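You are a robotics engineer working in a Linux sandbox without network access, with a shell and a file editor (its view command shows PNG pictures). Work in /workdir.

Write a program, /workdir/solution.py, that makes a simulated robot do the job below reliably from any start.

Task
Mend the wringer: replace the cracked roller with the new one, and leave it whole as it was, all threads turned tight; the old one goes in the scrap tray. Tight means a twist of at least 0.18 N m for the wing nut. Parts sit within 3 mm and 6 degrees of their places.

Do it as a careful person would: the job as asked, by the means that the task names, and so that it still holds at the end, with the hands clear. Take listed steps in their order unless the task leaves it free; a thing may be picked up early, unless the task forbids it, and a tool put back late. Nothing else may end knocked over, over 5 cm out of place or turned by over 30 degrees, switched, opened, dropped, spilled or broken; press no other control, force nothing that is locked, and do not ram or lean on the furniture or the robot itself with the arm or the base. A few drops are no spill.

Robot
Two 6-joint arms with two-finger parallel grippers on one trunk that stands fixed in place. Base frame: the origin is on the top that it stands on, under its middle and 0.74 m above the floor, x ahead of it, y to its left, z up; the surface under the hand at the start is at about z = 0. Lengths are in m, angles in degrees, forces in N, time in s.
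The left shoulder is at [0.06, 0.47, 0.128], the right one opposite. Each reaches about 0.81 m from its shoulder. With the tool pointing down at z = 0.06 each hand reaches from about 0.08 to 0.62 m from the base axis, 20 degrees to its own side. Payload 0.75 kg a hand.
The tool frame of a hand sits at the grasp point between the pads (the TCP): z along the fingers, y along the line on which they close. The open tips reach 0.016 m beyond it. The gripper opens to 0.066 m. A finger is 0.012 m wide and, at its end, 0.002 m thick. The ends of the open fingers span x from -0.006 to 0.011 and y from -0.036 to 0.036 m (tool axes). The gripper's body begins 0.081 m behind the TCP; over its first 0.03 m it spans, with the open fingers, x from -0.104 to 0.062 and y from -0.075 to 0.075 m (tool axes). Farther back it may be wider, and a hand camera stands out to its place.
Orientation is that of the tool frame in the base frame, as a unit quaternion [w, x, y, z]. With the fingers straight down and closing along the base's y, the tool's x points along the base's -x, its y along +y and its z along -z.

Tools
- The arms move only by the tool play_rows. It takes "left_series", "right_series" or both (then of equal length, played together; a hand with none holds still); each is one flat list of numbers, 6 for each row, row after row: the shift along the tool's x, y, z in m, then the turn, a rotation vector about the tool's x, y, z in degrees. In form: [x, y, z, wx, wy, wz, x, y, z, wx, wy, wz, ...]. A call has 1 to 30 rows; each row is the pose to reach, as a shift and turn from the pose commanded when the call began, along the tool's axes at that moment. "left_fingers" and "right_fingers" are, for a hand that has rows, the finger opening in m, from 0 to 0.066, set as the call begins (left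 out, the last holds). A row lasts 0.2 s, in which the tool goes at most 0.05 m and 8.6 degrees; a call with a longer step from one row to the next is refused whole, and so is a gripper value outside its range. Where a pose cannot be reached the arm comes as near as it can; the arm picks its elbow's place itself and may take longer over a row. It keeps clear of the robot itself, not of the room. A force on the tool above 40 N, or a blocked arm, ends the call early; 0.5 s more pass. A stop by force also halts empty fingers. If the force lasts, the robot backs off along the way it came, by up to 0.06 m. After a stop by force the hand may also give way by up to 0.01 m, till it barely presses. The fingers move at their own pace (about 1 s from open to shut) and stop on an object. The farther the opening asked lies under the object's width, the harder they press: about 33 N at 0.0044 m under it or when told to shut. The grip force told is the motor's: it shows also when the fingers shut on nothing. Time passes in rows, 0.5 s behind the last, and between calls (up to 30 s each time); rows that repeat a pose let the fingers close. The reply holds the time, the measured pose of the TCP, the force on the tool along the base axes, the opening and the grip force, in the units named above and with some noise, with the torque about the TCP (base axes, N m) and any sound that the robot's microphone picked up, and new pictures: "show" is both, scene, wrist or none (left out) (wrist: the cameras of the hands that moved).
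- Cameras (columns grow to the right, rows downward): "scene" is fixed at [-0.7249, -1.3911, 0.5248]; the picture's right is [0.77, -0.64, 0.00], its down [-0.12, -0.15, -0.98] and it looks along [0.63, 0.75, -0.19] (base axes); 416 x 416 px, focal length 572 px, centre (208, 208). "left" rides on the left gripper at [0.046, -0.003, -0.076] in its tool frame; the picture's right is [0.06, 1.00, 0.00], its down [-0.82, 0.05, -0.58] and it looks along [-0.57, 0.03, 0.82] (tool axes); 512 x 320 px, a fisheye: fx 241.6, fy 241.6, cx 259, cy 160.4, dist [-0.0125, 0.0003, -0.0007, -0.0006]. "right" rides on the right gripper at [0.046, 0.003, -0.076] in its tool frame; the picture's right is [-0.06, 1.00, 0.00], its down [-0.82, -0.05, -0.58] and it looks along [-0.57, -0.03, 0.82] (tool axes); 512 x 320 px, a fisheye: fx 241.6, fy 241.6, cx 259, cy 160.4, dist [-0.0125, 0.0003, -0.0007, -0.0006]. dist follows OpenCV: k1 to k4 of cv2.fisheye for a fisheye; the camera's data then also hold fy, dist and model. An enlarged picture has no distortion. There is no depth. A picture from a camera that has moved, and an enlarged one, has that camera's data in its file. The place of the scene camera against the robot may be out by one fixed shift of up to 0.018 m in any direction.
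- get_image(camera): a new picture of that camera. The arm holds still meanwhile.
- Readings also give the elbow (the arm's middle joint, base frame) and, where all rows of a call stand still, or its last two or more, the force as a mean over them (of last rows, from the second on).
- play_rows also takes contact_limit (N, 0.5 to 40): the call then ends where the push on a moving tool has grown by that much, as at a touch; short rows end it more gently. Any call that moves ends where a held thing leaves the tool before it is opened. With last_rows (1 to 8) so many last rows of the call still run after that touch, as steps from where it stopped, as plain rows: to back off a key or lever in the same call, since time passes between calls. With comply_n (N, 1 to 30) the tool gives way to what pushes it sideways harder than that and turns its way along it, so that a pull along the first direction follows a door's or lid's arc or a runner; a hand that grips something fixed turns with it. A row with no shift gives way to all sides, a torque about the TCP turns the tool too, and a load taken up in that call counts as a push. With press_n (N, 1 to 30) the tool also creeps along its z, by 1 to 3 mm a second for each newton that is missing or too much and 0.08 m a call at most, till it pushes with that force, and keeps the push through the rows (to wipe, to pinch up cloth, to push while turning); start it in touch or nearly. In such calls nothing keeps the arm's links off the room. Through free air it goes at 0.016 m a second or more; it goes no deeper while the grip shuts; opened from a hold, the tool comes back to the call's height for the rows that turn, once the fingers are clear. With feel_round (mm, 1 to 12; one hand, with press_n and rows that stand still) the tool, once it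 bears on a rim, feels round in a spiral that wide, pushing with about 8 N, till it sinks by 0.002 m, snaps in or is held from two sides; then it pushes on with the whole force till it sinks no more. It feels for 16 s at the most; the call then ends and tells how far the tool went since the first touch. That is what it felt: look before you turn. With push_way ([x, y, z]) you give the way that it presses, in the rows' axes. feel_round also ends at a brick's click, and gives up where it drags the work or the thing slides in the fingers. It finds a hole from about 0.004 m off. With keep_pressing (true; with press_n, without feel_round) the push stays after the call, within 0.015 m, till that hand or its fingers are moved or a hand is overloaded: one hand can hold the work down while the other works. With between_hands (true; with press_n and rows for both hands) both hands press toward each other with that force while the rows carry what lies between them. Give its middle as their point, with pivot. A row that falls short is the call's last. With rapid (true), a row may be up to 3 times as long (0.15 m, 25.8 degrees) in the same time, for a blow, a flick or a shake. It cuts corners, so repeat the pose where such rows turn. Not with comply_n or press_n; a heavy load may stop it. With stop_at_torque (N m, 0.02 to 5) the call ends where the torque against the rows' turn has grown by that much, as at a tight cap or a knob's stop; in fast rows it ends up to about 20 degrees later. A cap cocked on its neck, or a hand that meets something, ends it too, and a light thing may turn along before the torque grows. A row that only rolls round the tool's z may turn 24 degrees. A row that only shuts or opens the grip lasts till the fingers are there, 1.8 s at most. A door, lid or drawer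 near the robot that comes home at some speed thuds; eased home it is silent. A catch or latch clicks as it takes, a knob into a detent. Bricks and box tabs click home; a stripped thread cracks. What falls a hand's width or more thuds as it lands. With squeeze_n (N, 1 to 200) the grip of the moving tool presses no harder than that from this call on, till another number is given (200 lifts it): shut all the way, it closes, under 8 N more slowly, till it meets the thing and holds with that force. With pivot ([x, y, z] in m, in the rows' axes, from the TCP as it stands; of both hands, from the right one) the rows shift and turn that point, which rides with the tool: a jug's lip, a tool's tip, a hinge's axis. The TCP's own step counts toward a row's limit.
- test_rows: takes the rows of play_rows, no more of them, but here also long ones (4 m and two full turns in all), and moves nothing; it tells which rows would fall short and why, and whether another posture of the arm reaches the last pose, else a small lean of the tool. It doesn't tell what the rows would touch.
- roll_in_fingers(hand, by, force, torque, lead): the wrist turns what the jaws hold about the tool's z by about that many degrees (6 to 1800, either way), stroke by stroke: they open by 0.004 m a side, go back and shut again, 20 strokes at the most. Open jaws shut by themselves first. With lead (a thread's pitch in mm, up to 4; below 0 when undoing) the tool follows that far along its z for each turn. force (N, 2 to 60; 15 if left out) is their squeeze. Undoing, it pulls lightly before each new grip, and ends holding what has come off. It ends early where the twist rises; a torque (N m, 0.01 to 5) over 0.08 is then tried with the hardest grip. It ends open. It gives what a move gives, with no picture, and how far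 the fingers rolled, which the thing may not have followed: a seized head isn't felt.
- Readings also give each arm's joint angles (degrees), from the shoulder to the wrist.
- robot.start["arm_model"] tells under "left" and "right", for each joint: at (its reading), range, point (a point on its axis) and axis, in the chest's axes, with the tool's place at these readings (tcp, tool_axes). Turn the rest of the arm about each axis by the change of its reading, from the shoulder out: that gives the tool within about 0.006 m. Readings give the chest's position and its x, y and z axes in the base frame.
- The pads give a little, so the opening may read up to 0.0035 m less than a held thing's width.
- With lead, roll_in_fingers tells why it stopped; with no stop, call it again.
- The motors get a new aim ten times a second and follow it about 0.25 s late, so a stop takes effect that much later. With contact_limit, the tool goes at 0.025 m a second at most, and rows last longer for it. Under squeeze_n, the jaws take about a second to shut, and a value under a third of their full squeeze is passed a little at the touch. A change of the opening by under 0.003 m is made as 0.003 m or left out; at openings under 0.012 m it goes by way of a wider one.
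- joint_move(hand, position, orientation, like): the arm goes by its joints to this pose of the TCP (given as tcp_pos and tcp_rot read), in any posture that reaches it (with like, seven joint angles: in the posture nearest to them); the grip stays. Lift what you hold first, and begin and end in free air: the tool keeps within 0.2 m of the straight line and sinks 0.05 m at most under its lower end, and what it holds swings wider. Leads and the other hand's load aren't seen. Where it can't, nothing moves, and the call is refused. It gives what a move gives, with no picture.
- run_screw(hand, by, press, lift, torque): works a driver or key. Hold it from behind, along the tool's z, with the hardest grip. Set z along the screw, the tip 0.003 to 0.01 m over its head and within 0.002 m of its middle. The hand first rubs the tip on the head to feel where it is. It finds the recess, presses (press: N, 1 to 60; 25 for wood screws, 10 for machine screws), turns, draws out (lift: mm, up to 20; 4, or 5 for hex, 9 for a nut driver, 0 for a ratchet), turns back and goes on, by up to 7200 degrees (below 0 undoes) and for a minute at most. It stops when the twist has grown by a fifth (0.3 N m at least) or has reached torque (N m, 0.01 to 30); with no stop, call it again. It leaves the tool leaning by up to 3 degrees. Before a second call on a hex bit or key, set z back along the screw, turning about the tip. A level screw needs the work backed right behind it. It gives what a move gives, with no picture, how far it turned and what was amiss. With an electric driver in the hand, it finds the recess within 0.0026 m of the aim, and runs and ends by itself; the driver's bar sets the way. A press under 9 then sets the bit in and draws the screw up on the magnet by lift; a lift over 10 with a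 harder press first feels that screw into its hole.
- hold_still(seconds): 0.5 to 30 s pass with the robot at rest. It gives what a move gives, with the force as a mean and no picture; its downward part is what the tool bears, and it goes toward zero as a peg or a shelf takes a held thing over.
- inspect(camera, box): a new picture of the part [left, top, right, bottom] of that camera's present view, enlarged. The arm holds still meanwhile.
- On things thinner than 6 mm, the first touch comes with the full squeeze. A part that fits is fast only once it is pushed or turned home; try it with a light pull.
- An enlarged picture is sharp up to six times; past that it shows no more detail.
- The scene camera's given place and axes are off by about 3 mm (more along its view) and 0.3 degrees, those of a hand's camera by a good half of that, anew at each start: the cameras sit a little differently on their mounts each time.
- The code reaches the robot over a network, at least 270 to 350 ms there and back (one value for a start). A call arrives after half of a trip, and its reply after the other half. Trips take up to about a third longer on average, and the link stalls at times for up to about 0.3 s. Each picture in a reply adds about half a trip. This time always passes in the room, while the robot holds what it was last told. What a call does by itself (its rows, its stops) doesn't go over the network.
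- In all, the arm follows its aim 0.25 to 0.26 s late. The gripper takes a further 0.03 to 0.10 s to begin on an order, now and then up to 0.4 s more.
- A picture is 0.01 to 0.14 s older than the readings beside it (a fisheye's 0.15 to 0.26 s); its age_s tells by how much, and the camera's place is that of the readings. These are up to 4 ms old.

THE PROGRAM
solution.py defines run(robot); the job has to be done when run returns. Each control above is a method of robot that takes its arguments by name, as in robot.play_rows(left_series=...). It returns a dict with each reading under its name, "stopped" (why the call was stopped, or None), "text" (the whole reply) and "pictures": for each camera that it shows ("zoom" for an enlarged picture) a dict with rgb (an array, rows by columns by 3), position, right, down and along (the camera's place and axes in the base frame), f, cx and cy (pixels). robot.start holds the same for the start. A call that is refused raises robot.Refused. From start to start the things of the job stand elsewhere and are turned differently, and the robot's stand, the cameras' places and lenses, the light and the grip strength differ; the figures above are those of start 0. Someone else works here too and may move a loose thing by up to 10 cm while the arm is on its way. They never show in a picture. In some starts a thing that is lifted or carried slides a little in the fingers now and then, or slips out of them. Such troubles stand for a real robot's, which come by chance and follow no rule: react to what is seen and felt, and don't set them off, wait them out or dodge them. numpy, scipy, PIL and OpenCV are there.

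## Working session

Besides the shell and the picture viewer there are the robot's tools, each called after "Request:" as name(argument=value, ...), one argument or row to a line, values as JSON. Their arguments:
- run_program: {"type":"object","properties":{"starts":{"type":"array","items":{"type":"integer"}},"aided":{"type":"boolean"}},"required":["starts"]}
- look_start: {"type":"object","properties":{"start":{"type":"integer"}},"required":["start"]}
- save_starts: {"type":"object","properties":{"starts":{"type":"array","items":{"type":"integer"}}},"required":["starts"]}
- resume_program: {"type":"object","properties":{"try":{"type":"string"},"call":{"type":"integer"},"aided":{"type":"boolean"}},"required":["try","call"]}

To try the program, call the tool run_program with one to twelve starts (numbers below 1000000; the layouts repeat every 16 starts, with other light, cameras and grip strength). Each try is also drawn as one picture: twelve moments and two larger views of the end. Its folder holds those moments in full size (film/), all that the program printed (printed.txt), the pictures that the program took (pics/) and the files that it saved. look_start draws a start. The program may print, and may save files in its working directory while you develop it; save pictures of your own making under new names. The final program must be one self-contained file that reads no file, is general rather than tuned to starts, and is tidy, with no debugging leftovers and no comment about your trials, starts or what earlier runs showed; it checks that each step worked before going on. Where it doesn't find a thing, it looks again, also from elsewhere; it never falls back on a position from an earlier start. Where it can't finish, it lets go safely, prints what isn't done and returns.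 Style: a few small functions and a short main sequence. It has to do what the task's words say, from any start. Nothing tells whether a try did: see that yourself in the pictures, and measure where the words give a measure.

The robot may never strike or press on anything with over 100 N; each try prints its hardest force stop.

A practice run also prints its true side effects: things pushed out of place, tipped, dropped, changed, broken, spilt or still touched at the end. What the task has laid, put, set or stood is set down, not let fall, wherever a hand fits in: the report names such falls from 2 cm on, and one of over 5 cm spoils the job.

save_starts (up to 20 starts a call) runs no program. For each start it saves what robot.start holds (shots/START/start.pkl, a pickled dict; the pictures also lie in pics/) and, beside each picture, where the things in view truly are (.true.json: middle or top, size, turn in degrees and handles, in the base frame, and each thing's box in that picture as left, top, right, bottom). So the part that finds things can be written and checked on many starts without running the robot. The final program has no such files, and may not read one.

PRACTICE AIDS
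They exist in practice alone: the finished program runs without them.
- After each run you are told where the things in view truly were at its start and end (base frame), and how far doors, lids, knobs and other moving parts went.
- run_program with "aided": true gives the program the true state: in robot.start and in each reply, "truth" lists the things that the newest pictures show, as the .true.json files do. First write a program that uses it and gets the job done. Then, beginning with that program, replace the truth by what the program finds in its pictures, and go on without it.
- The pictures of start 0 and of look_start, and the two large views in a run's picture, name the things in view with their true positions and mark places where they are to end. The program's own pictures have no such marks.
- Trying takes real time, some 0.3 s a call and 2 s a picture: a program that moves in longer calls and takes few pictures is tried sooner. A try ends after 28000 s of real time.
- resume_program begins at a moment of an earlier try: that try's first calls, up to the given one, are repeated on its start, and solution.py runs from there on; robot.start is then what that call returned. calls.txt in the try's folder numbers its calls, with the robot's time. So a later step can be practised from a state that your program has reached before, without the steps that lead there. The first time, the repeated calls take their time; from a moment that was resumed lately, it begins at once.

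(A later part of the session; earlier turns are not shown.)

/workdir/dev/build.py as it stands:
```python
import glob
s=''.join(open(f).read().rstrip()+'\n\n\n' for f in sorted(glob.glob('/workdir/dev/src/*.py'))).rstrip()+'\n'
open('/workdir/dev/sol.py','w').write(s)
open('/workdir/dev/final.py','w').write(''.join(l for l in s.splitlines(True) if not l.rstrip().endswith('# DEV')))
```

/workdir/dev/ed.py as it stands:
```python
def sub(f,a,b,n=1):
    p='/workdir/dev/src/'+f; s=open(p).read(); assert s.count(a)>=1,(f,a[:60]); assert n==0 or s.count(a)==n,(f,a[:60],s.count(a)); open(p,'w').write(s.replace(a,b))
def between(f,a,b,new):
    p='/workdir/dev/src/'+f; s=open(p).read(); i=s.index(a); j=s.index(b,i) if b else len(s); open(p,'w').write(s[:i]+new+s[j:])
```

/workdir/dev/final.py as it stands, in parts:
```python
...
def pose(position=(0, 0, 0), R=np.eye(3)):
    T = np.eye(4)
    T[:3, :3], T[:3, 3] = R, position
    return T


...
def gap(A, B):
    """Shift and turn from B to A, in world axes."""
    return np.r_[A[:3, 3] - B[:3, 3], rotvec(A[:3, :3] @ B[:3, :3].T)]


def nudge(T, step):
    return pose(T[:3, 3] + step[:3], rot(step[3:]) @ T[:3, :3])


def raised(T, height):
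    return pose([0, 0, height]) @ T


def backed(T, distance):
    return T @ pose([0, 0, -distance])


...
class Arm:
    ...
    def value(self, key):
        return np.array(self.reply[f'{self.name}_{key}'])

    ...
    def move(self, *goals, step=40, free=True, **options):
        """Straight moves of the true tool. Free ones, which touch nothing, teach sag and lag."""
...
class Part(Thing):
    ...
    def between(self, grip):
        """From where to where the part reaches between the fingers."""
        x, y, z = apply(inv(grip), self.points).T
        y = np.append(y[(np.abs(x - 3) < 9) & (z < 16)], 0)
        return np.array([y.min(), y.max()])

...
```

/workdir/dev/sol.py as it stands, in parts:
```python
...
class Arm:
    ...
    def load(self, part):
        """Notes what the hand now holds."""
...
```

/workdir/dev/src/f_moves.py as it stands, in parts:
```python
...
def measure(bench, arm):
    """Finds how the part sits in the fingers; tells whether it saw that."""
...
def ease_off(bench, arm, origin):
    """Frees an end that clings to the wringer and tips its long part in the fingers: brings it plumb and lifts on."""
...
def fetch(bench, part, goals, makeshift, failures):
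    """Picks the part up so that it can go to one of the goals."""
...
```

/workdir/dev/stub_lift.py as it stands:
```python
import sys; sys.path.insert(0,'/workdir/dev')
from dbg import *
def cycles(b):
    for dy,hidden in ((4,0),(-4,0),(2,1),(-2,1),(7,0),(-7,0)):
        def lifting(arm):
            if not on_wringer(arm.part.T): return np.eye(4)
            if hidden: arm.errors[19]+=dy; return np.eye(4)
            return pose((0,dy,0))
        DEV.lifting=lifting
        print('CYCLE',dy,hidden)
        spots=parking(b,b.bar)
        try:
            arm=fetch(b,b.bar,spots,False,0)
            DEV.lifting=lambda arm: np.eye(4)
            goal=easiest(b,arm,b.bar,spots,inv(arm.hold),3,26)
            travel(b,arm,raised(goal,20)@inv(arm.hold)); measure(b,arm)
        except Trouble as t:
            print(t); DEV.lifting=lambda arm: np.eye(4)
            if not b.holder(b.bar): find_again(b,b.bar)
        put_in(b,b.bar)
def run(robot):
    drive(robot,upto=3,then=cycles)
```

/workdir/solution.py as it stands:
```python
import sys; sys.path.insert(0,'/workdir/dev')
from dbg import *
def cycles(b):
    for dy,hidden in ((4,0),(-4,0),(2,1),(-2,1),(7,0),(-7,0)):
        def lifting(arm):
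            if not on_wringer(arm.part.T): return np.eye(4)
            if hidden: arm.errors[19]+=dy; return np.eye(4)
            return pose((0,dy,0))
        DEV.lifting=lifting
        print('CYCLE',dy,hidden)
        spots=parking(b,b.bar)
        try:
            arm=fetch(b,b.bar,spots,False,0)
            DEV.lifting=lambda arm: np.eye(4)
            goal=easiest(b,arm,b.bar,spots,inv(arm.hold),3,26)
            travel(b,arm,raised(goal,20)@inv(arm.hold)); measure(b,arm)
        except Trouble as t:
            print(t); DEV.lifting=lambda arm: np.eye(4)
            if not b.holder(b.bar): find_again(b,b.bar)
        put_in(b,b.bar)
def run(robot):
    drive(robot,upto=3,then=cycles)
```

Request:
run_program(
  starts=[305,205,320,322,326,331],
  aided=true,
)

```text
start 305: the program ran to its end; ended at 1173 s after 547 calls; force stops 0; side effects: none; picture: runs/041_start305/film.png
truly, at the start (base frame, m): new roller middle [0.244, 0.158, 0.023], turned -180.0 degrees; pressure bar middle [0.31, -0.06, 0.165], turned -90.0 degrees; sprung bearing middle [0.31, 0.071, 0.13], turned -90.0 degrees; sprung bearing middle [0.31, -0.192, 0.13], turned -90.0 degrees; wing nut middle [0.31, 0.1, 0.184], turned -90.0 degrees; wing nut middle [0.31, -0.22, 0.184], turned -90.0 degrees; cracked roller middle [0.31, -0.06, 0.102], turned -90.0 degrees; scrap top [0.36, -0.39, 0.004], turned -90.0 degrees; wringer handwheel middle [0.31, -0.09, 0.057], turned to 0.0 degrees (shut 0.0, open 360.0); wringer leaflet middle [0.573, -0.055, 0.133], turned -93.0 degrees; scrap tray middle [0.36, -0.39, 0.015], turned -90.0 degrees; roller cradle middle [0.35, 0.24, 0.021], turned 0.0 degrees
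truly, at the end (base frame, m): new roller middle [0.244, 0.158, 0.023], turned -180.0 degrees; pressure bar middle [0.224, -0.033, 0.147], turned -123.0 degrees; sprung bearing middle [0.31, 0.072, 0.13], turned -90.0 degrees; sprung bearing middle [0.31, -0.192, 0.13], turned -90.0 degrees; wing nut middle [0.151, 0.261, 0.011], turned -90.0 degrees; wing nut middle [0.112, -0.239, 0.011], turned 89.0 degrees; cracked roller middle [0.31, -0.06, 0.102], turned -90.0 degrees; scrap top [0.36, -0.39, 0.004], turned -90.0 degrees; scrap tray middle [0.36, -0.39, 0.015], turned -90.0 degrees; roller cradle middle [0.35, 0.24, 0.021], turned 0.0 degrees
truly, parts that move: wringer handwheel turns from 0 (shut) to 360 (open) degrees: 0 at the start, 0 to 0 on the way, 0 at the end
reached step 3 calls 547 real 947 s cpu 136
CYCLE 4 0 | CYCLE -4 0 | the pressure bar has slipped out of the fingers | Traceback (most recent call last): | sol.Lost: the pressure bar has slipped out of the fingers | During handling of the above exception, another exception occurred: | Traceback (most recent call last): | sol.Trouble: the pressure bar is nowhere to be seen

start 205: the program ran to its end; ended at 1040 s after 518 calls; force stops 0; side effects: none; picture: runs/041_start205/film.png
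truly, at the start (base frame, m): new roller middle [0.268, 0.16, 0.023], turned 4.0 degrees; pressure bar middle [0.31, -0.06, 0.165], turned -90.0 degrees; sprung bearing middle [0.31, 0.071, 0.13], turned -90.0 degrees; sprung bearing middle [0.31, -0.192, 0.13], turned -90.0 degrees; wing nut middle [0.31, 0.1, 0.184], turned -90.0 degrees; wing nut middle [0.31, -0.22, 0.184], turned -90.0 degrees; cracked roller middle [0.31, -0.06, 0.102], turned -90.0 degrees; scrap top [0.36, -0.39, 0.004], turned -90.0 degrees; wringer handwheel middle [0.31, -0.09, 0.057], turned to 0.0 degrees (shut 0.0, open 360.0); wringer leaflet middle [0.528, -0.101, 0.133], turned -95.0 degrees; roller cradle middle [0.336, 0.234, 0.021], turned -7.0 degrees; scrap tray middle [0.36, -0.39, 0.015], turned -90.0 degrees
truly, at the end (base frame, m): new roller middle [0.268, 0.16, 0.023], turned 4.0 degrees; pressure bar middle [0.31, -0.059, 0.165], turned -90.0 degrees; sprung bearing middle [0.31, 0.071, 0.13], turned -90.0 degrees; sprung bearing middle [0.31, -0.192, 0.13], turned -90.0 degrees; wing nut middle [0.109, 0.237, 0.011], turned -90.0 degrees; wing nut middle [0.111, -0.238, 0.011], turned 90.0 degrees; cracked roller middle [0.31, -0.06, 0.102], turned -90.0 degrees; scrap top [0.36, -0.39, 0.004], turned -90.0 degrees; scrap tray middle [0.36, -0.39, 0.015], turned -90.0 degrees; roller cradle middle [0.336, 0.234, 0.021], turned -7.0 degrees; wringer handwheel middle [0.31, -0.09, 0.057], turned to 0.0 degrees (shut 0.0, open 360.0); wringer leaflet middle [0.528, -0.101, 0.133], turned -95.0 degrees
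truly, parts that move: wringer handwheel turns from 0 (shut) to 360 (open) degrees: 0 at the start, 0 to 0 on the way, 0 at the end
reached step 3 calls 518 real 865 s cpu 58
CYCLE 4 0 | CYCLE -4 0 | CYCLE 2 1 | CYCLE -2 1 | CYCLE 7 0 | CYCLE -7 0 | the pressure bar did not go home @ 490

start 320: the program ran to its end; ended at 1085 s after 517 calls; force stops 0; side effects: none; picture: runs/041_start320/film.png
truly, at the start (base frame, m): new roller middle [0.311, 0.174, 0.028], turned 35.0 degrees; pressure bar middle [0.31, -0.06, 0.165], turned -90.0 degrees; sprung bearing middle [0.31, 0.071, 0.13], turned -90.0 degrees; sprung bearing middle [0.31, -0.192, 0.13], turned -90.0 degrees; wing nut middle [0.31, 0.1, 0.184], turned -90.0 degrees; wing nut middle [0.31, -0.22, 0.184], turned -90.0 degrees; cracked roller middle [0.31, -0.06, 0.102], turned -90.0 degrees; scrap top [0.36, -0.39, 0.004], turned -90.0 degrees; wringer handwheel middle [0.31, -0.09, 0.057], turned to 0.0 degrees (shut 0.0, open 360.0); roller cradle middle [0.379, 0.241, 0.021], turned 1.0 degrees; wringer leaflet middle [0.587, -0.032, 0.133], turned -95.0 degrees; scrap tray middle [0.36, -0.39, 0.015], turned -90.0 degrees
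truly, at the end (base frame, m): new roller middle [0.311, 0.174, 0.028], turned 35.0 degrees; pressure bar middle [0.309, -0.06, 0.165], turned -90.0 degrees; sprung bearing middle [0.31, 0.071, 0.13], turned -90.0 degrees; sprung bearing middle [0.31, -0.192, 0.13], turned -90.0 degrees; wing nut middle [0.168, 0.218, 0.011], turned -90.0 degrees; wing nut middle [0.291, -0.517, 0.011], turned 89.0 degrees; cracked roller middle [0.31, -0.06, 0.102], turned -90.0 degrees; scrap top [0.36, -0.39, 0.004], turned -90.0 degrees; scrap tray middle [0.36, -0.39, 0.015], turned -90.0 degrees; roller cradle middle [0.379, 0.241, 0.021], turned 1.0 degrees; wringer handwheel middle [0.31, -0.09, 0.057], turned to 0.0 degrees (shut 0.0, open 360.0)
truly, parts that move: wringer handwheel turns from 0 (shut) to 360 (open) degrees: 0 at the start, 0 to 0 on the way, 0 at the end
reached step 3 calls 517 real 876 s cpu 62
CYCLE 4 0 | CYCLE -4 0 | CYCLE 2 1 | CYCLE -2 1 | CYCLE 7 0 | CYCLE -7 0

start 322: the program ran to its end; ended at 1196 s after 558 calls; force stops 0; side effects: none; picture: runs/041_start322/film.png
truly, at the start (base frame, m): new roller middle [0.285, 0.117, 0.028], turned -135.0 degrees; pressure bar middle [0.31, -0.11, 0.165], turned -90.0 degrees; sprung bearing middle [0.31, 0.021, 0.13], turned -90.0 degrees; sprung bearing middle [0.31, -0.242, 0.13], turned -90.0 degrees; wing nut middle [0.31, 0.05, 0.184], turned -90.0 degrees; wing nut middle [0.31, -0.27, 0.184], turned -90.0 degrees; cracked roller middle [0.31, -0.11, 0.102], turned -90.0 degrees; scrap top [0.36, -0.44, 0.004], turned -90.0 degrees; wringer handwheel middle [0.31, -0.14, 0.057], turned to 0.0 degrees (shut 0.0, open 360.0); wringer leaflet middle [0.535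, -0.097, 0.133], turned -84.0 degrees; scrap tray middle [0.36, -0.44, 0.015], turned -90.0 degrees; roller cradle middle [0.317, 0.201, 0.021], turned 6.0 degrees
truly, at the end (base frame, m): new roller middle [0.284, 0.118, 0.028], turned -135.0 degrees; pressure bar middle [0.31, -0.109, 0.165], turned -90.0 degrees; sprung bearing middle [0.31, 0.021, 0.13], turned -90.0 degrees; sprung bearing middle [0.31, -0.242, 0.13], turned -90.0 degrees; wing nut middle [0.131, 0.13, 0.011], turned -90.0 degrees; wing nut middle [0.193, -0.269, 0.011], turned -90.0 degrees; cracked roller middle [0.31, -0.11, 0.102], turned -90.0 degrees; scrap top [0.36, -0.44, 0.004], turned -90.0 degrees; scrap tray middle [0.36, -0.44, 0.015], turned -90.0 degrees; roller cradle middle [0.317, 0.201, 0.021], turned 6.0 degrees; wringer handwheel middle [0.31, -0.14, 0.057], turned to 0.0 degrees (shut 0.0, open 360.0); wringer leaflet middle [0.535, -0.097, 0.133], turned -84.0 degrees
truly, parts that move: wringer handwheel turns from 0 (shut) to 360 (open) degrees: 0 at the start, 0 to 0 on the way, 0 at the end
reached step 3 calls 558 real 1000 s cpu 64
CYCLE 4 0 | CYCLE -4 0 | CYCLE 2 1 | CYCLE -2 1 | CYCLE 7 0 | CYCLE -7 0 | the pressure bar did not go home @ 530

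start 326: the program ran to its end; ended at 1053 s after 507 calls; force stops 0; side effects: none; picture: runs/041_start326/film.png
truly, at the start (base frame, m): new roller middle [0.228, 0.06, 0.023], turned 83.0 degrees; pressure bar middle [0.31, -0.06, 0.165], turned -90.0 degrees; sprung bearing middle [0.31, 0.072, 0.13], turned -90.0 degrees; sprung bearing middle [0.31, -0.192, 0.13], turned -90.0 degrees; wing nut middle [0.31, 0.1, 0.184], turned -90.0 degrees; wing nut middle [0.31, -0.22, 0.184], turned -90.0 degrees; cracked roller middle [0.31, -0.06, 0.102], turned -90.0 degrees; scrap top [0.36, -0.39, 0.004], turned -90.0 degrees; wringer handwheel middle [0.31, -0.09, 0.057], turned to 0.0 degrees (shut 0.0, open 360.0); scrap tray middle [0.36, -0.39, 0.015], turned -90.0 degrees; wringer leaflet middle [0.586, -0.103, 0.133], turned -95.0 degrees; roller cradle middle [0.35, 0.24, 0.021], turned 0.0 degrees
truly, at the end (base frame, m): new roller middle [0.228, 0.06, 0.023], turned 83.0 degrees; pressure bar middle [0.31, -0.059, 0.165], turned -90.0 degrees; sprung bearing middle [0.31, 0.072, 0.13], turned -90.0 degrees; sprung bearing middle [0.31, -0.192, 0.13], turned -90.0 degrees; wing nut middle [0.152, 0.221, 0.011], turned -89.0 degrees; wing nut middle [0.193, -0.259, 0.011], turned -90.0 degrees; cracked roller middle [0.31, -0.06, 0.102], turned -90.0 degrees; scrap top [0.36, -0.39, 0.004], turned -90.0 degrees; scrap tray middle [0.36, -0.39, 0.015], turned -90.0 degrees; roller cradle middle [0.35, 0.24, 0.021], turned 0.0 degrees; wringer handwheel middle [0.31, -0.09, 0.057], turned to 0.0 degrees (shut 0.0, open 360.0)
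truly, parts that move: wringer handwheel turns from 0 (shut) to 360 (open) degrees: 0 at the start, 0 to 0 on the way, 0 at the end
reached step 3 calls 507 real 866 s cpu 59
CYCLE 4 0 | CYCLE -4 0 | CYCLE 2 1 | CYCLE -2 1 | CYCLE 7 0 | CYCLE -7 0

start 331: the program ran to its end; ended at 1022 s after 492 calls; force stops 0; side effects: none; picture: runs/041_start331/film.png
truly, at the start (base frame, m): new roller middle [0.226, 0.201, 0.031], turned -33.0 degrees; pressure bar middle [0.31, -0.11, 0.165], turned -90.0 degrees; sprung bearing middle [0.31, 0.021, 0.13], turned -90.0 degrees; sprung bearing middle [0.31, -0.242, 0.13], turned -90.0 degrees; wing nut middle [0.31, 0.05, 0.184], turned -90.0 degrees; wing nut middle [0.31, -0.27, 0.184], turned -90.0 degrees; cracked roller middle [0.31, -0.11, 0.102], turned -90.0 degrees; scrap top [0.36, -0.44, 0.004], turned -90.0 degrees; wringer handwheel middle [0.31, -0.14, 0.057], turned to 0.0 degrees (shut 0.0, open 360.0); wringer leaflet middle [0.492, -0.12, 0.133], turned -91.0 degrees; scrap tray middle [0.36, -0.44, 0.015], turned -90.0 degrees; roller cradle middle [0.28, 0.219, 0.021], turned 11.0 degrees
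truly, at the end (base frame, m): new roller middle [0.226, 0.201, 0.031], turned -33.0 degrees; pressure bar middle [0.31, -0.109, 0.165], turned -90.0 degrees; sprung bearing middle [0.31, 0.021, 0.13], turned -90.0 degrees; sprung bearing middle [0.31, -0.242, 0.13], turned -90.0 degrees; wing nut middle [0.092, 0.169, 0.011], turned -90.0 degrees; wing nut middle [0.112, -0.232, 0.011], turned 89.0 degrees; cracked roller middle [0.31, -0.11, 0.102], turned -90.0 degrees; scrap top [0.36, -0.44, 0.004], turned -90.0 degrees; scrap tray middle [0.36, -0.44, 0.015], turned -90.0 degrees; roller cradle middle [0.28, 0.219, 0.021], turned 11.0 degrees; wringer handwheel middle [0.31, -0.14, 0.057], turned to 0.0 degrees (shut 0.0, open 360.0); wringer leaflet middle [0.492, -0.12, 0.133], turned -91.0 degrees
truly, parts that move: wringer handwheel turns from 0 (shut) to 360 (open) degrees: 0 at the start, 0 to 0 on the way, 0 at the end
reached step 3 calls 492 real 831 s cpu 57
CYCLE 4 0 | CYCLE -4 0 | CYCLE 2 1 | CYCLE -2 1 | CYCLE 7 0 | CYCLE -7 0
```

```bash
cd /workdir; cp dev/old/final37.py solution.py; for d in runs/041_*; do echo == $d; awk '/CYCLE/{c=1; printf "\n%s: ",$0; next} c&&/lag pressure/{sub(/.*\[/,"["); printf "%s ",$0} c&&/slipped|did not|STOP/{printf "<%s> ",substr($0,1,40)}' $d/detail.txt; echo; done
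```

```text
== runs/041_start205

CYCLE 4 0: [-0.29 -2.88  0.15] 
CYCLE -4 0: [ 0.81  1.23 19.19] [1.68 3.46 0.59] 
CYCLE 2 1: [0.27 0.54 0.54] 
CYCLE -2 1: [-1.22  0.9   1.42] 
CYCLE 7 0: [ 1.22 -4.65  0.8 ] 
CYCLE -7 0: [ 0.45  2.4  27.41] [ 0.99  2.82 20.2 ] [2.41 6.19 0.07] <the pressure bar did not go home> 
== runs/041_start305

CYCLE 4 0: [-0.31 -2.46  0.92] 
CYCLE -4 0: [ 0.58  0.42 29.04] [ 0.71 -0.75 28.37] [ 0.47  0.59 26.74] <   STOP stopped in row 12 (right hand): > <the pressure bar has slipped out of the > <    raise Lost(f'the {part.name} has sli> <sol.Lost: the pressure bar has slipped o> 
== runs/041_start320

CYCLE 4 0: [ 1.81 -1.42  0.86] 
CYCLE -4 0: [-1.32  0.39 -3.48] 
CYCLE 2 1: [0.83 0.8  1.02] 
CYCLE -2 1: [-1.86 -2.4   1.83] 
CYCLE 7 0: [-2.92 -2.04 20.  ] [ 0.78 -4.05 -3.36] 
CYCLE -7 0: [0.13 6.64 3.71] 
== runs/041_start322

CYCLE 4 0: [ 1.22 -4.19  0.83] 
CYCLE -4 0: [ 0.9   1.03 27.13] [2.75 3.51 5.29] 
CYCLE 2 1: [-0.29 -0.64  5.47] 
CYCLE -2 1: [-1.37 -1.03 -1.27] 
CYCLE 7 0: [ 1.36 -7.15  0.54] 
CYCLE -7 0: [ 0.68  1.35 22.02] [ 0.72  2.62 20.57] [3.42 4.77 5.14] <the pressure bar did not go home> 
== runs/041_start326

CYCLE 4 0: [-2.69 -5.37  1.57] 
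CYCLE -4 0: [ 2.01  1.26 21.79] [-0.19  5.19  7.94] 
CYCLE 2 1: [-0.49 -0.    3.08] 
CYCLE -2 1: [-1.72 -1.34  3.29] 
CYCLE 7 0: [-1.04 -0.59 18.21] [ 0.48 -4.53 -2.05] 
CYCLE -7 0: [ 1.67  3.15 21.15] [ 2.97  4.43 -0.47] 
== runs/041_start331

CYCLE 4 0: [ 0.32 -3.08  2.03] 
CYCLE -4 0: [1.44 3.54 7.27] 
CYCLE 2 1: [ 0.91 -0.1   7.33] 
CYCLE -2 1: [-1.07 -0.38  2.11] 
CYCLE 7 0: [-0.24 -6.4   1.25] 
CYCLE -7 0: [ 1.82  1.08 28.58] [-1.85  4.59  7.02] 
```

```bash
cd /workdir; grep -n "CYCLE -4" -A24 runs/041_start305/detail.txt | grep -v " cal " | cut -c1-170
```

```text
218:CYCLE -4 0
219-  plan pressure bar right False 10 26 tilt 0 [ 0.  2. 12.] [-17.  17.]
220-   travel left 14  [[-13.0, 215.0, 267.0], [-50.0, 440.0, 300.0]]
221-   travel right 14  [[-3.0, -5.0, 226.0], [-1.0, 3.0, 221.0]]
223-   shut pressure bar [ 0.07 -0.24  0.92 -0.03  0.02  0.02] 33.2 [ 0.8  1.3 -1.5]
225-   fit pressure bar [ -0.23  -1.43  -0.94 -10.22  -0.14  -0.88] 1.00 271
226-   lag pressure bar [ 0.58  0.42 29.04]
228-   fit pressure bar [ 0.05  1.34  0.09  1.07 -0.12 -0.33] 1.00 269
229-   lag pressure bar [ 0.71 -0.75 28.37]
231-   fit pressure bar [-0.07  0.74 -3.34  1.07 -0.1  -0.36] 0.99 260
232-   lag pressure bar [ 0.47  0.59 26.74]
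233-   STOP stopped in row 12 (right hand): the held thing left the tool; the commanded pose is now the measured one
234-the pressure bar has slipped out of the fingers
235-   travel right 14  [[-2.0, 0.0, 246.0], [-5.0, -13.0, 300.0]]
237-   travel right 14  [[-6.0, -10.0, 297.0], [-5.0, -13.0, 300.0]]
239-   fit thing [-0.32  3.87  0.03  0.   -0.    0.02] 0.83 100
240-   fit scrap tray [-0.98  0.01 -0.03  0.    0.    0.25] 0.89 108
241-   fit thing [-0.25  0.07 -0.01 -0.   -0.   -0.13] 0.89 47
242-   fit new roller [ 0.01 -0.52 -0.02  0.   -0.   -0.05] 0.70 40
```

```bash
cd /workdir/dev; grep -n "STOP\|!! at" ../runs/041_start305/detail.txt | head -3; grep -n "left the tool" ../runs/041_start305/calls.txt | head; python3 - <<'EOF'
from dbg import *
L=load('041_start305')
k=[i for i,e in enumerate(L) if e['r'].get('stopped')]
k=[i for i in k if 'left the tool' in L[i]['r']['stopped']][0]
for e in L[k-10:k+2]:
    r=e['r']; t=[t for t in r.get('truth',[]) if t['name']=='pressure bar']
    print(e['n'],e['name'],len(e['kw'].get('right_series',[]))//6,np.array(r.get('right_tcp_pos',0))*1000,r.get('right_contact_force'),r.get('right_wrist_torque'),r.get('right_grip_width'),[(np.array(x['centre'])*1000,x['yaw'],x['tilt']) for x in t])
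EOF
```

```text
233:   STOP stopped in row 12 (right hand): the held thing left the tool; the commanded pose is now the measured one
306 play_rows 7 [307.3 -58.2 180.6] [0.8, 0.3, -1.0] [0.03, -0.08, -0.05] 0.0614 [(array([309., -61., 165.]), -90.0, 0)]
307 play_rows 5 [307.4 -57.8 178.2] [1.7, 3.0, 0.3] [-0.03, 0.01, 0.0] 0.0614 [(array([309., -61., 165.]), -90.0, 0)]
308 play_rows 1 [307.4 -57.8 178.2] [0.8, 1.3, -1.5] [-0.02, 0.0, -0.02] 0.0332 [(array([309., -61., 165.]), -90.0, 0)]
309 play_rows 8 [306.9 -57.6 198.4] [2.1, 3.7, -1.7] [0.03, 0.06, -0.03] 0.0332 [(array([309., -61., 185.]), -90.0, 3)]
310 play_rows 8 [305.1 -55.  217.3] [5.1, 10.6, -2.5] [0.14, -0.01, -0.32] 0.0335 [(array([307., -58., 203.]), -91.0, 9)]
311 get_image 0 0 None None None [(array([307., -58., 203.]), -91.0, 9)]
312 play_rows 12 [304.6 -54.3 220.1] [-0.2, 4.0, -16.2] [0.34, -0.09, -0.28] 0.0335 [(array([306., -57., 206.]), -91.0, 10)]
313 get_image 0 0 None None None [(array([306., -57., 206.]), -91.0, 10)]
314 play_rows 12 [304.3 -55.5 227.3] [-3.2, -2.0, -20.0] [0.34, -0.16, -0.3] 0.0338 [(array([306., -57., 209.]), -91.0, 11)]
315 get_image 0 0 None None None [(array([306., -57., 210.]), -91.0, 11)]
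316 play_rows 12 [305.4 -60.1 247.6] [0.7, -1.4, -0.8] [0.0, -0.06, 0.0] 0.0 [(array([224., -33., 147.]), -123.0, 11)]
317 hold_still 0 [306.3 -60.3 247.2] [1.0, 1.4, 0.4] [-0.02, 0.06, -0.04] 0.0 [(array([224., -33., 147.]), -123.0, 11)]
```

```bash
cd /workdir/dev; cat > e25.py <<'EOF'
from ed import *
between('f_moves.py','def ease_off(bench, arm, origin):','def fetch(','''def level_bar(bench, arm):
    """A hole that clings to its stud tips the bar in the fingers, and would wedge: eases the bar that way and level."""
    bar = bench.bar
    for _ in range(2):
        tip = gap(bar.T, bar.seat)[3]
        print('   tip [%.1f]' % tip, bar.T[:3, 3], arm.value('contact_force'))  # DEV
        if abs(tip) > 3:
            level = pose((0, -2 * np.sign(tip), bar.lift(bar.seat))) @ bar.seat
            step = gap(level @ inv(arm.hold), arm.tool)
            arm.move(*(nudge(arm.tool, step * k / 4) for k in range(1, 5)), free=False)
            measure(bench, arm)
    print('   tip [%.1f]' % gap(bar.T, bar.seat)[3], bar.T[:3, 3], arm.value('contact_force'))  # DEV


def lift(bench, arm, makeshift):
    start, height = arm.tool, arm.part.lift(arm.part.T)
    on_studs = arm.part is bench.bar and arm.part.fitted
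    end = backed(start, height + 16) if makeshift else raised(start, height)
    end = DEV.lifting(arm) @ end  # DEV
    arm.move(nudge(start, gap(end, start) / 2), step=5, free=False)
    arm.move(end, step=5)
    measure(bench, arm)
    if on_studs:
        level_bar(bench, arm)


''')
EOF
python3 e25.py; python3 build.py; awk 'length>120' final.py; grep -n "DEV" final.py
sed -i 's/for dy,hidden in .*/for dy,hidden in ((-4,0),(-7,0),(7,0),(-3,1),(-5,0),(3,1),(-4,0)):/' stub_lift.py; grep -n "for dy" stub_lift.py; cp stub_lift.py ../solution.py
```

```text
4:    for dy,hidden in ((-4,0),(-7,0),(7,0),(-3,1),(-5,0),(3,1),(-4,0)):
```

Request:
run_program(
  starts=[305,205,322,326,331,320],
  aided=true,
)

```text
start 305: the program ran to its end; ended at 1165 s after 554 calls; force stops 0; side effects: none; picture: runs/042_start305/film.png
truly, at the start (base frame, m): new roller middle [0.244, 0.158, 0.023], turned -180.0 degrees; pressure bar middle [0.31, -0.06, 0.165], turned -90.0 degrees; sprung bearing middle [0.31, 0.071, 0.13], turned -90.0 degrees; sprung bearing middle [0.31, -0.192, 0.13], turned -90.0 degrees; wing nut middle [0.31, 0.1, 0.184], turned -90.0 degrees; wing nut middle [0.31, -0.22, 0.184], turned -90.0 degrees; cracked roller middle [0.31, -0.06, 0.102], turned -90.0 degrees; scrap top [0.36, -0.39, 0.004], turned -90.0 degrees; wringer handwheel middle [0.31, -0.09, 0.057], turned to 0.0 degrees (shut 0.0, open 360.0); wringer leaflet middle [0.573, -0.055, 0.133], turned -93.0 degrees; scrap tray middle [0.36, -0.39, 0.015], turned -90.0 degrees; roller cradle middle [0.35, 0.24, 0.021], turned 0.0 degrees
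truly, at the end (base frame, m): new roller middle [0.244, 0.158, 0.023], turned -180.0 degrees; pressure bar middle [0.31, -0.059, 0.165], turned -90.0 degrees; sprung bearing middle [0.31, 0.071, 0.13], turned -90.0 degrees; sprung bearing middle [0.31, -0.192, 0.13], turned -90.0 degrees; wing nut middle [0.152, 0.261, 0.011], turned -89.0 degrees; wing nut middle [0.111, -0.239, 0.011], turned 90.0 degrees; cracked roller middle [0.31, -0.06, 0.102], turned -90.0 degrees; scrap top [0.36, -0.39, 0.004], turned -90.0 degrees; scrap tray middle [0.36, -0.39, 0.015], turned -90.0 degrees; roller cradle middle [0.35, 0.24, 0.021], turned 0.0 degrees; wringer handwheel middle [0.31, -0.09, 0.057], turned to 0.0 degrees (shut 0.0, open 360.0)
truly, parts that move: wringer handwheel turns from 0 (shut) to 360 (open) degrees: 0 at the start, 0 to 0 on the way, 0 at the end
reached step 3 calls 554 real 956 s cpu 61
CYCLE -4 0 | CYCLE -7 0 | CYCLE 7 0 | CYCLE -3 1 | CYCLE -5 0 | CYCLE 3 1 | CYCLE -4 0

start 205: the program ran to its end; ended at 1124 s after 560 calls; force stops 0; side effects: none; picture: runs/042_start205/film.png
truly, at the start (base frame, m): new roller middle [0.268, 0.16, 0.023], turned 4.0 degrees; pressure bar middle [0.31, -0.06, 0.165], turned -90.0 degrees; sprung bearing middle [0.31, 0.071, 0.13], turned -90.0 degrees; sprung bearing middle [0.31, -0.192, 0.13], turned -90.0 degrees; wing nut middle [0.31, 0.1, 0.184], turned -90.0 degrees; wing nut middle [0.31, -0.22, 0.184], turned -90.0 degrees; cracked roller middle [0.31, -0.06, 0.102], turned -90.0 degrees; scrap top [0.36, -0.39, 0.004], turned -90.0 degrees; wringer handwheel middle [0.31, -0.09, 0.057], turned to 0.0 degrees (shut 0.0, open 360.0); wringer leaflet middle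 [0.528, -0.101, 0.133], turned -95.0 degrees; roller cradle middle [0.336, 0.234, 0.021], turned -7.0 degrees; scrap tray middle [0.36, -0.39, 0.015], turned -90.0 degrees
truly, at the end (base frame, m): new roller middle [0.268, 0.16, 0.023], turned 4.0 degrees; pressure bar middle [0.309, -0.06, 0.165], turned -90.0 degrees; sprung bearing middle [0.31, 0.071, 0.13], turned -90.0 degrees; sprung bearing middle [0.31, -0.192, 0.13], turned -90.0 degrees; wing nut middle [0.11, 0.238, 0.011], turned -90.0 degrees; wing nut middle [0.111, -0.237, 0.011], turned 90.0 degrees; cracked roller middle [0.31, -0.06, 0.102], turned -90.0 degrees; scrap top [0.36, -0.39, 0.004], turned -90.0 degrees; scrap tray middle [0.36, -0.39, 0.015], turned -90.0 degrees; roller cradle middle [0.336, 0.234, 0.021], turned -7.0 degrees; wringer handwheel middle [0.31, -0.09, 0.057], turned to 0.0 degrees (shut 0.0, open 360.0); wringer leaflet middle [0.528, -0.101, 0.133], turned -95.0 degrees
truly, parts that move: wringer handwheel turns from 0 (shut) to 360 (open) degrees: 0 at the start, 0 to 0 on the way, 0 at the end
reached step 3 calls 560 real 935 s cpu 62
CYCLE -4 0 | CYCLE -7 0 | the pressure bar did not go home @ 342 | CYCLE 7 0 | CYCLE -3 1 | CYCLE -5 0 | CYCLE 3 1 | CYCLE -4 0

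start 322: the program ran to its end; ended at 1388 s after 652 calls; force stops 0; side effects: none; picture: runs/042_start322/film.png
truly, at the start (base frame, m): new roller middle [0.285, 0.117, 0.028], turned -135.0 degrees; pressure bar middle [0.31, -0.11, 0.165], turned -90.0 degrees; sprung bearing middle [0.31, 0.021, 0.13], turned -90.0 degrees; sprung bearing middle [0.31, -0.242, 0.13], turned -90.0 degrees; wing nut middle [0.31, 0.05, 0.184], turned -90.0 degrees; wing nut middle [0.31, -0.27, 0.184], turned -90.0 degrees; cracked roller middle [0.31, -0.11, 0.102], turned -90.0 degrees; scrap top [0.36, -0.44, 0.004], turned -90.0 degrees; wringer handwheel middle [0.31, -0.14, 0.057], turned to 0.0 degrees (shut 0.0, open 360.0); wringer leaflet middle [0.535, -0.097, 0.133], turned -84.0 degrees; scrap tray middle [0.36, -0.44, 0.015], turned -90.0 degrees; roller cradle middle [0.317, 0.201, 0.021], turned 6.0 degrees
truly, at the end (base frame, m): new roller middle [0.285, 0.117, 0.028], turned -135.0 degrees; pressure bar middle [0.35, -0.103, 0.145], turned -75.0 degrees; sprung bearing middle [0.31, 0.021, 0.13], turned -90.0 degrees; sprung bearing middle [0.31, -0.242, 0.13], turned -90.0 degrees; wing nut middle [0.131, 0.147, 0.011], turned -90.0 degrees; wing nut middle [0.191, -0.268, 0.011], turned -90.0 degrees; cracked roller middle [0.31, -0.11, 0.102], turned -90.0 degrees; scrap top [0.36, -0.44, 0.004], turned -90.0 degrees; scrap tray middle [0.36, -0.44, 0.015], turned -90.0 degrees; roller cradle middle [0.317, 0.201, 0.021], turned 6.0 degrees; wringer handwheel middle [0.31, -0.14, 0.057], turned to 0.0 degrees (shut 0.0, open 360.0)
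truly, parts that move: wringer handwheel turns from 0 (shut) to 360 (open) degrees: 0 at the start, 0 to 0 on the way, 0 at the end
reached step 3 calls 652 real 1162 s cpu 179
CYCLE -4 0 | CYCLE -7 0 | the pressure bar has slipped out of the fingers | the pressure bar has slipped out of the fingers @ 362 | the fingers did not get the pressure bar @ 392 | the fingers did not get the pressure bar @ 422 | Traceback (most recent call last): | sol.Lost: the fingers did not get the pressure bar | During handling of the above exception, another exception occurred: | Traceback (most recent call last): | sol.Trouble: the pressure bar is nowhere to be seen

start 326: the program ran to its end; ended at 1164 s after 559 calls; force stops 0; side effects: none; picture: runs/042_start326/film.png
truly, at the start (base frame, m): new roller middle [0.228, 0.06, 0.023], turned 83.0 degrees; pressure bar middle [0.31, -0.06, 0.165], turned -90.0 degrees; sprung bearing middle [0.31, 0.072, 0.13], turned -90.0 degrees; sprung bearing middle [0.31, -0.192, 0.13], turned -90.0 degrees; wing nut middle [0.31, 0.1, 0.184], turned -90.0 degrees; wing nut middle [0.31, -0.22, 0.184], turned -90.0 degrees; cracked roller middle [0.31, -0.06, 0.102], turned -90.0 degrees; scrap top [0.36, -0.39, 0.004], turned -90.0 degrees; wringer handwheel middle [0.31, -0.09, 0.057], turned to 0.0 degrees (shut 0.0, open 360.0); scrap tray middle [0.36, -0.39, 0.015], turned -90.0 degrees; wringer leaflet middle [0.586, -0.103, 0.133], turned -95.0 degrees; roller cradle middle [0.35, 0.24, 0.021], turned 0.0 degrees
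truly, at the end (base frame, m): new roller middle [0.228, 0.06, 0.023], turned 83.0 degrees; pressure bar middle [0.311, -0.059, 0.165], turned -90.0 degrees; sprung bearing middle [0.31, 0.072, 0.13], turned -90.0 degrees; sprung bearing middle [0.31, -0.192, 0.13], turned -90.0 degrees; wing nut middle [0.151, 0.221, 0.011], turned -89.0 degrees; wing nut middle [0.193, -0.26, 0.011], turned -90.0 degrees; cracked roller middle [0.31, -0.06, 0.102], turned -90.0 degrees; scrap top [0.36, -0.39, 0.004], turned -90.0 degrees; scrap tray middle [0.36, -0.39, 0.015], turned -90.0 degrees; roller cradle middle [0.35, 0.24, 0.021], turned 0.0 degrees; wringer handwheel middle [0.31, -0.09, 0.057], turned to 0.0 degrees (shut 0.0, open 360.0)
truly, parts that move: wringer handwheel turns from 0 (shut) to 360 (open) degrees: 0 at the start, 0 to 0 on the way, 0 at the end
reached step 3 calls 559 real 935 s cpu 61
CYCLE -4 0 | CYCLE -7 0 | CYCLE 7 0 | CYCLE -3 1 | CYCLE -5 0 | CYCLE 3 1 | CYCLE -4 0

start 331: the program ran to its end; ended at 831 s after 403 calls; force stops 0; side effects: none; picture: runs/042_start331/film.png
truly, at the start (base frame, m): new roller middle [0.226, 0.201, 0.031], turned -33.0 degrees; pressure bar middle [0.31, -0.11, 0.165], turned -90.0 degrees; sprung bearing middle [0.31, 0.021, 0.13], turned -90.0 degrees; sprung bearing middle [0.31, -0.242, 0.13], turned -90.0 degrees; wing nut middle [0.31, 0.05, 0.184], turned -90.0 degrees; wing nut middle [0.31, -0.27, 0.184], turned -90.0 degrees; cracked roller middle [0.31, -0.11, 0.102], turned -90.0 degrees; scrap top [0.36, -0.44, 0.004], turned -90.0 degrees; wringer handwheel middle [0.31, -0.14, 0.057], turned to 0.0 degrees (shut 0.0, open 360.0); wringer leaflet middle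 [0.492, -0.12, 0.133], turned -91.0 degrees; scrap tray middle [0.36, -0.44, 0.015], turned -90.0 degrees; roller cradle middle [0.28, 0.219, 0.021], turned 11.0 degrees
truly, at the end (base frame, m): new roller middle [0.226, 0.201, 0.031], turned -33.0 degrees; pressure bar middle [0.384, -0.12, 0.017], turned -91.0 degrees; sprung bearing middle [0.31, 0.021, 0.13], turned -90.0 degrees; sprung bearing middle [0.31, -0.242, 0.13], turned -90.0 degrees; wing nut middle [0.091, 0.166, 0.011], turned -90.0 degrees; wing nut middle [0.114, -0.23, 0.011], turned 90.0 degrees; cracked roller middle [0.31, -0.11, 0.102], turned -90.0 degrees; scrap top [0.36, -0.44, 0.004], turned -90.0 degrees; scrap tray middle [0.36, -0.44, 0.015], turned -90.0 degrees; roller cradle middle [0.28, 0.219, 0.021], turned 11.0 degrees; wringer leaflet middle [0.494, -0.12, 0.133], turned -91.0 degrees; wringer handwheel middle [0.31, -0.14, 0.057], turned to 0.0 degrees (shut 0.0, open 360.0)
truly, parts that move: wringer handwheel turns from 0 (shut) to 360 (open) degrees: 0 at the start, 0 to 0 on the way, 0 at the end
reached step 3 calls 403 real 710 s cpu 68
no hand can move the pressure bar @ 403 | no hand can move the pressure bar @ 403 | no hand can move the pressure bar @ 403 | no hand can move the pressure bar @ 403 | no hand can move the pressure bar @ 403 | no hand can move the pressure bar @ 403 | Traceback (most recent call last): | sol.Trouble: the pressure bar could not be moved

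start 320: the program ran to its end; ended at 1173 s after 559 calls; force stops 0; side effects: none; picture: runs/042_start320/film.png
truly, at the start (base frame, m): new roller middle [0.311, 0.174, 0.028], turned 35.0 degrees; pressure bar middle [0.31, -0.06, 0.165], turned -90.0 degrees; sprung bearing middle [0.31, 0.071, 0.13], turned -90.0 degrees; sprung bearing middle [0.31, -0.192, 0.13], turned -90.0 degrees; wing nut middle [0.31, 0.1, 0.184], turned -90.0 degrees; wing nut middle [0.31, -0.22, 0.184], turned -90.0 degrees; cracked roller middle [0.31, -0.06, 0.102], turned -90.0 degrees; scrap top [0.36, -0.39, 0.004], turned -90.0 degrees; wringer handwheel middle [0.31, -0.09, 0.057], turned to 0.0 degrees (shut 0.0, open 360.0); roller cradle middle [0.379, 0.241, 0.021], turned 1.0 degrees; wringer leaflet middle [0.587, -0.032, 0.133], turned -95.0 degrees; scrap tray middle [0.36, -0.39, 0.015], turned -90.0 degrees
truly, at the end (base frame, m): new roller middle [0.311, 0.174, 0.028], turned 35.0 degrees; pressure bar middle [0.309, -0.06, 0.165], turned -90.0 degrees; sprung bearing middle [0.31, 0.071, 0.13], turned -90.0 degrees; sprung bearing middle [0.31, -0.192, 0.13], turned -90.0 degrees; wing nut middle [0.171, 0.218, 0.011], turned -90.0 degrees; wing nut middle [0.292, -0.519, 0.011], turned 89.0 degrees; cracked roller middle [0.31, -0.06, 0.102], turned -90.0 degrees; scrap top [0.36, -0.39, 0.004], turned -90.0 degrees; scrap tray middle [0.36, -0.39, 0.015], turned -90.0 degrees; roller cradle middle [0.379, 0.241, 0.021], turned 1.0 degrees; wringer handwheel middle [0.31, -0.09, 0.057], turned to 0.0 degrees (shut 0.0, open 360.0)
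truly, parts that move: wringer handwheel turns from 0 (shut) to 360 (open) degrees: 0 at the start, 0 to 0 on the way, 0 at the end
reached step 3 calls 559 real 952 s cpu 68
CYCLE -4 0 | CYCLE -7 0 | CYCLE 7 0 | CYCLE -3 1 | CYCLE -5 0 | CYCLE 3 1 | CYCLE -4 0
```

```bash
cd /workdir; cp dev/old/final37.py solution.py; for d in runs/042_*; do echo == $d; awk '/CYCLE/{c=1; printf "\n%s: ",$0; next} c&&/ tip /{printf "%s ",$2} c&&/slipped|did not|STOP/{printf "<%s> ",substr($0,1,40)}' $d/detail.txt; echo; done
```

```text
== runs/042_start205

CYCLE -4 0: [0.0] [0.0] [0.0] 
CYCLE -7 0: [-8.5] [-5.9] [-1.0] <the pressure bar did not go home> 
CYCLE 7 0: [-5.1] [-0.1] [-0.1] 
CYCLE -3 1: [0.4] [0.4] [0.4] 
CYCLE -5 0: [-4.9] [-1.9] [-1.9] 
CYCLE 3 1: [-0.3] [-0.3] [-0.3] 
CYCLE -4 0: [0.2] [0.2] [0.2] 
== runs/042_start305

CYCLE -4 0: [-8.1] [-0.9] [-0.9] 
CYCLE -7 0: [-8.3] [-2.2] [-2.2] 
CYCLE 7 0: [-6.5] [-5.8] [-6.0] 
CYCLE -3 1: [-0.2] [-0.2] [-0.2] 
CYCLE -5 0: [-8.3] [-2.2] [-2.2] 
CYCLE 3 1: [0.1] [0.1] [0.1] 
CYCLE -4 0: [-0.5] [-0.5] [-0.5] 
== runs/042_start320

CYCLE -4 0: [0.0] [0.0] [0.0] 
CYCLE -7 0: [-7.3] [-5.5] [-2.0] 
CYCLE 7 0: [-6.0] [-0.8] [-0.8] 
CYCLE -3 1: [-0.0] [-0.0] [-0.0] 
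CYCLE -5 0: [0.0] [0.0] [0.0] 
CYCLE 3 1: [-5.7] [-0.7] [-0.7] 
CYCLE -4 0: [-5.7] [-1.6] [-1.6] 
== runs/042_start322

CYCLE -4 0: [-0.8] [-0.8] [-0.8] 
CYCLE -7 0: [-8.3] [-8.4] [-8.4] <   STOP stopped in row 4 (right hand): t> <the pressure bar has slipped out of the > <   STOP stopped in row 8 (right hand): t> <the pressure bar has slipped out of the > <the fingers did not get the pressure bar> <the fingers did not get the pressure bar> <    raise Lost(f'the fingers did not get> <sol.Lost: the fingers did not get the pr> 
== runs/042_start326

CYCLE -4 0: [-1.9] [-1.9] [-1.9] 
CYCLE -7 0: [-9.0] [-1.9] [-1.9] 
CYCLE 7 0: [-6.9] [-3.5] [0.2] 
CYCLE -3 1: [0.8] [0.8] [0.8] 
CYCLE -5 0: [-0.4] [-0.4] [-0.4] 
CYCLE 3 1: [-0.7] [-0.7] [-0.7] 
CYCLE -4 0: [-0.4] [-0.4] [-0.4] 
== runs/042_start331

CYCLE -4 0: [-4.6] [-0.6] [-0.6] 
CYCLE -7 0: [-5.1] [-0.1] [-0.1] 
CYCLE 7 0: [-6.4] [0.0] [0.0] <   STOP stopped in row 5 (right hand): t> <the pressure bar has slipped out of the > 
```

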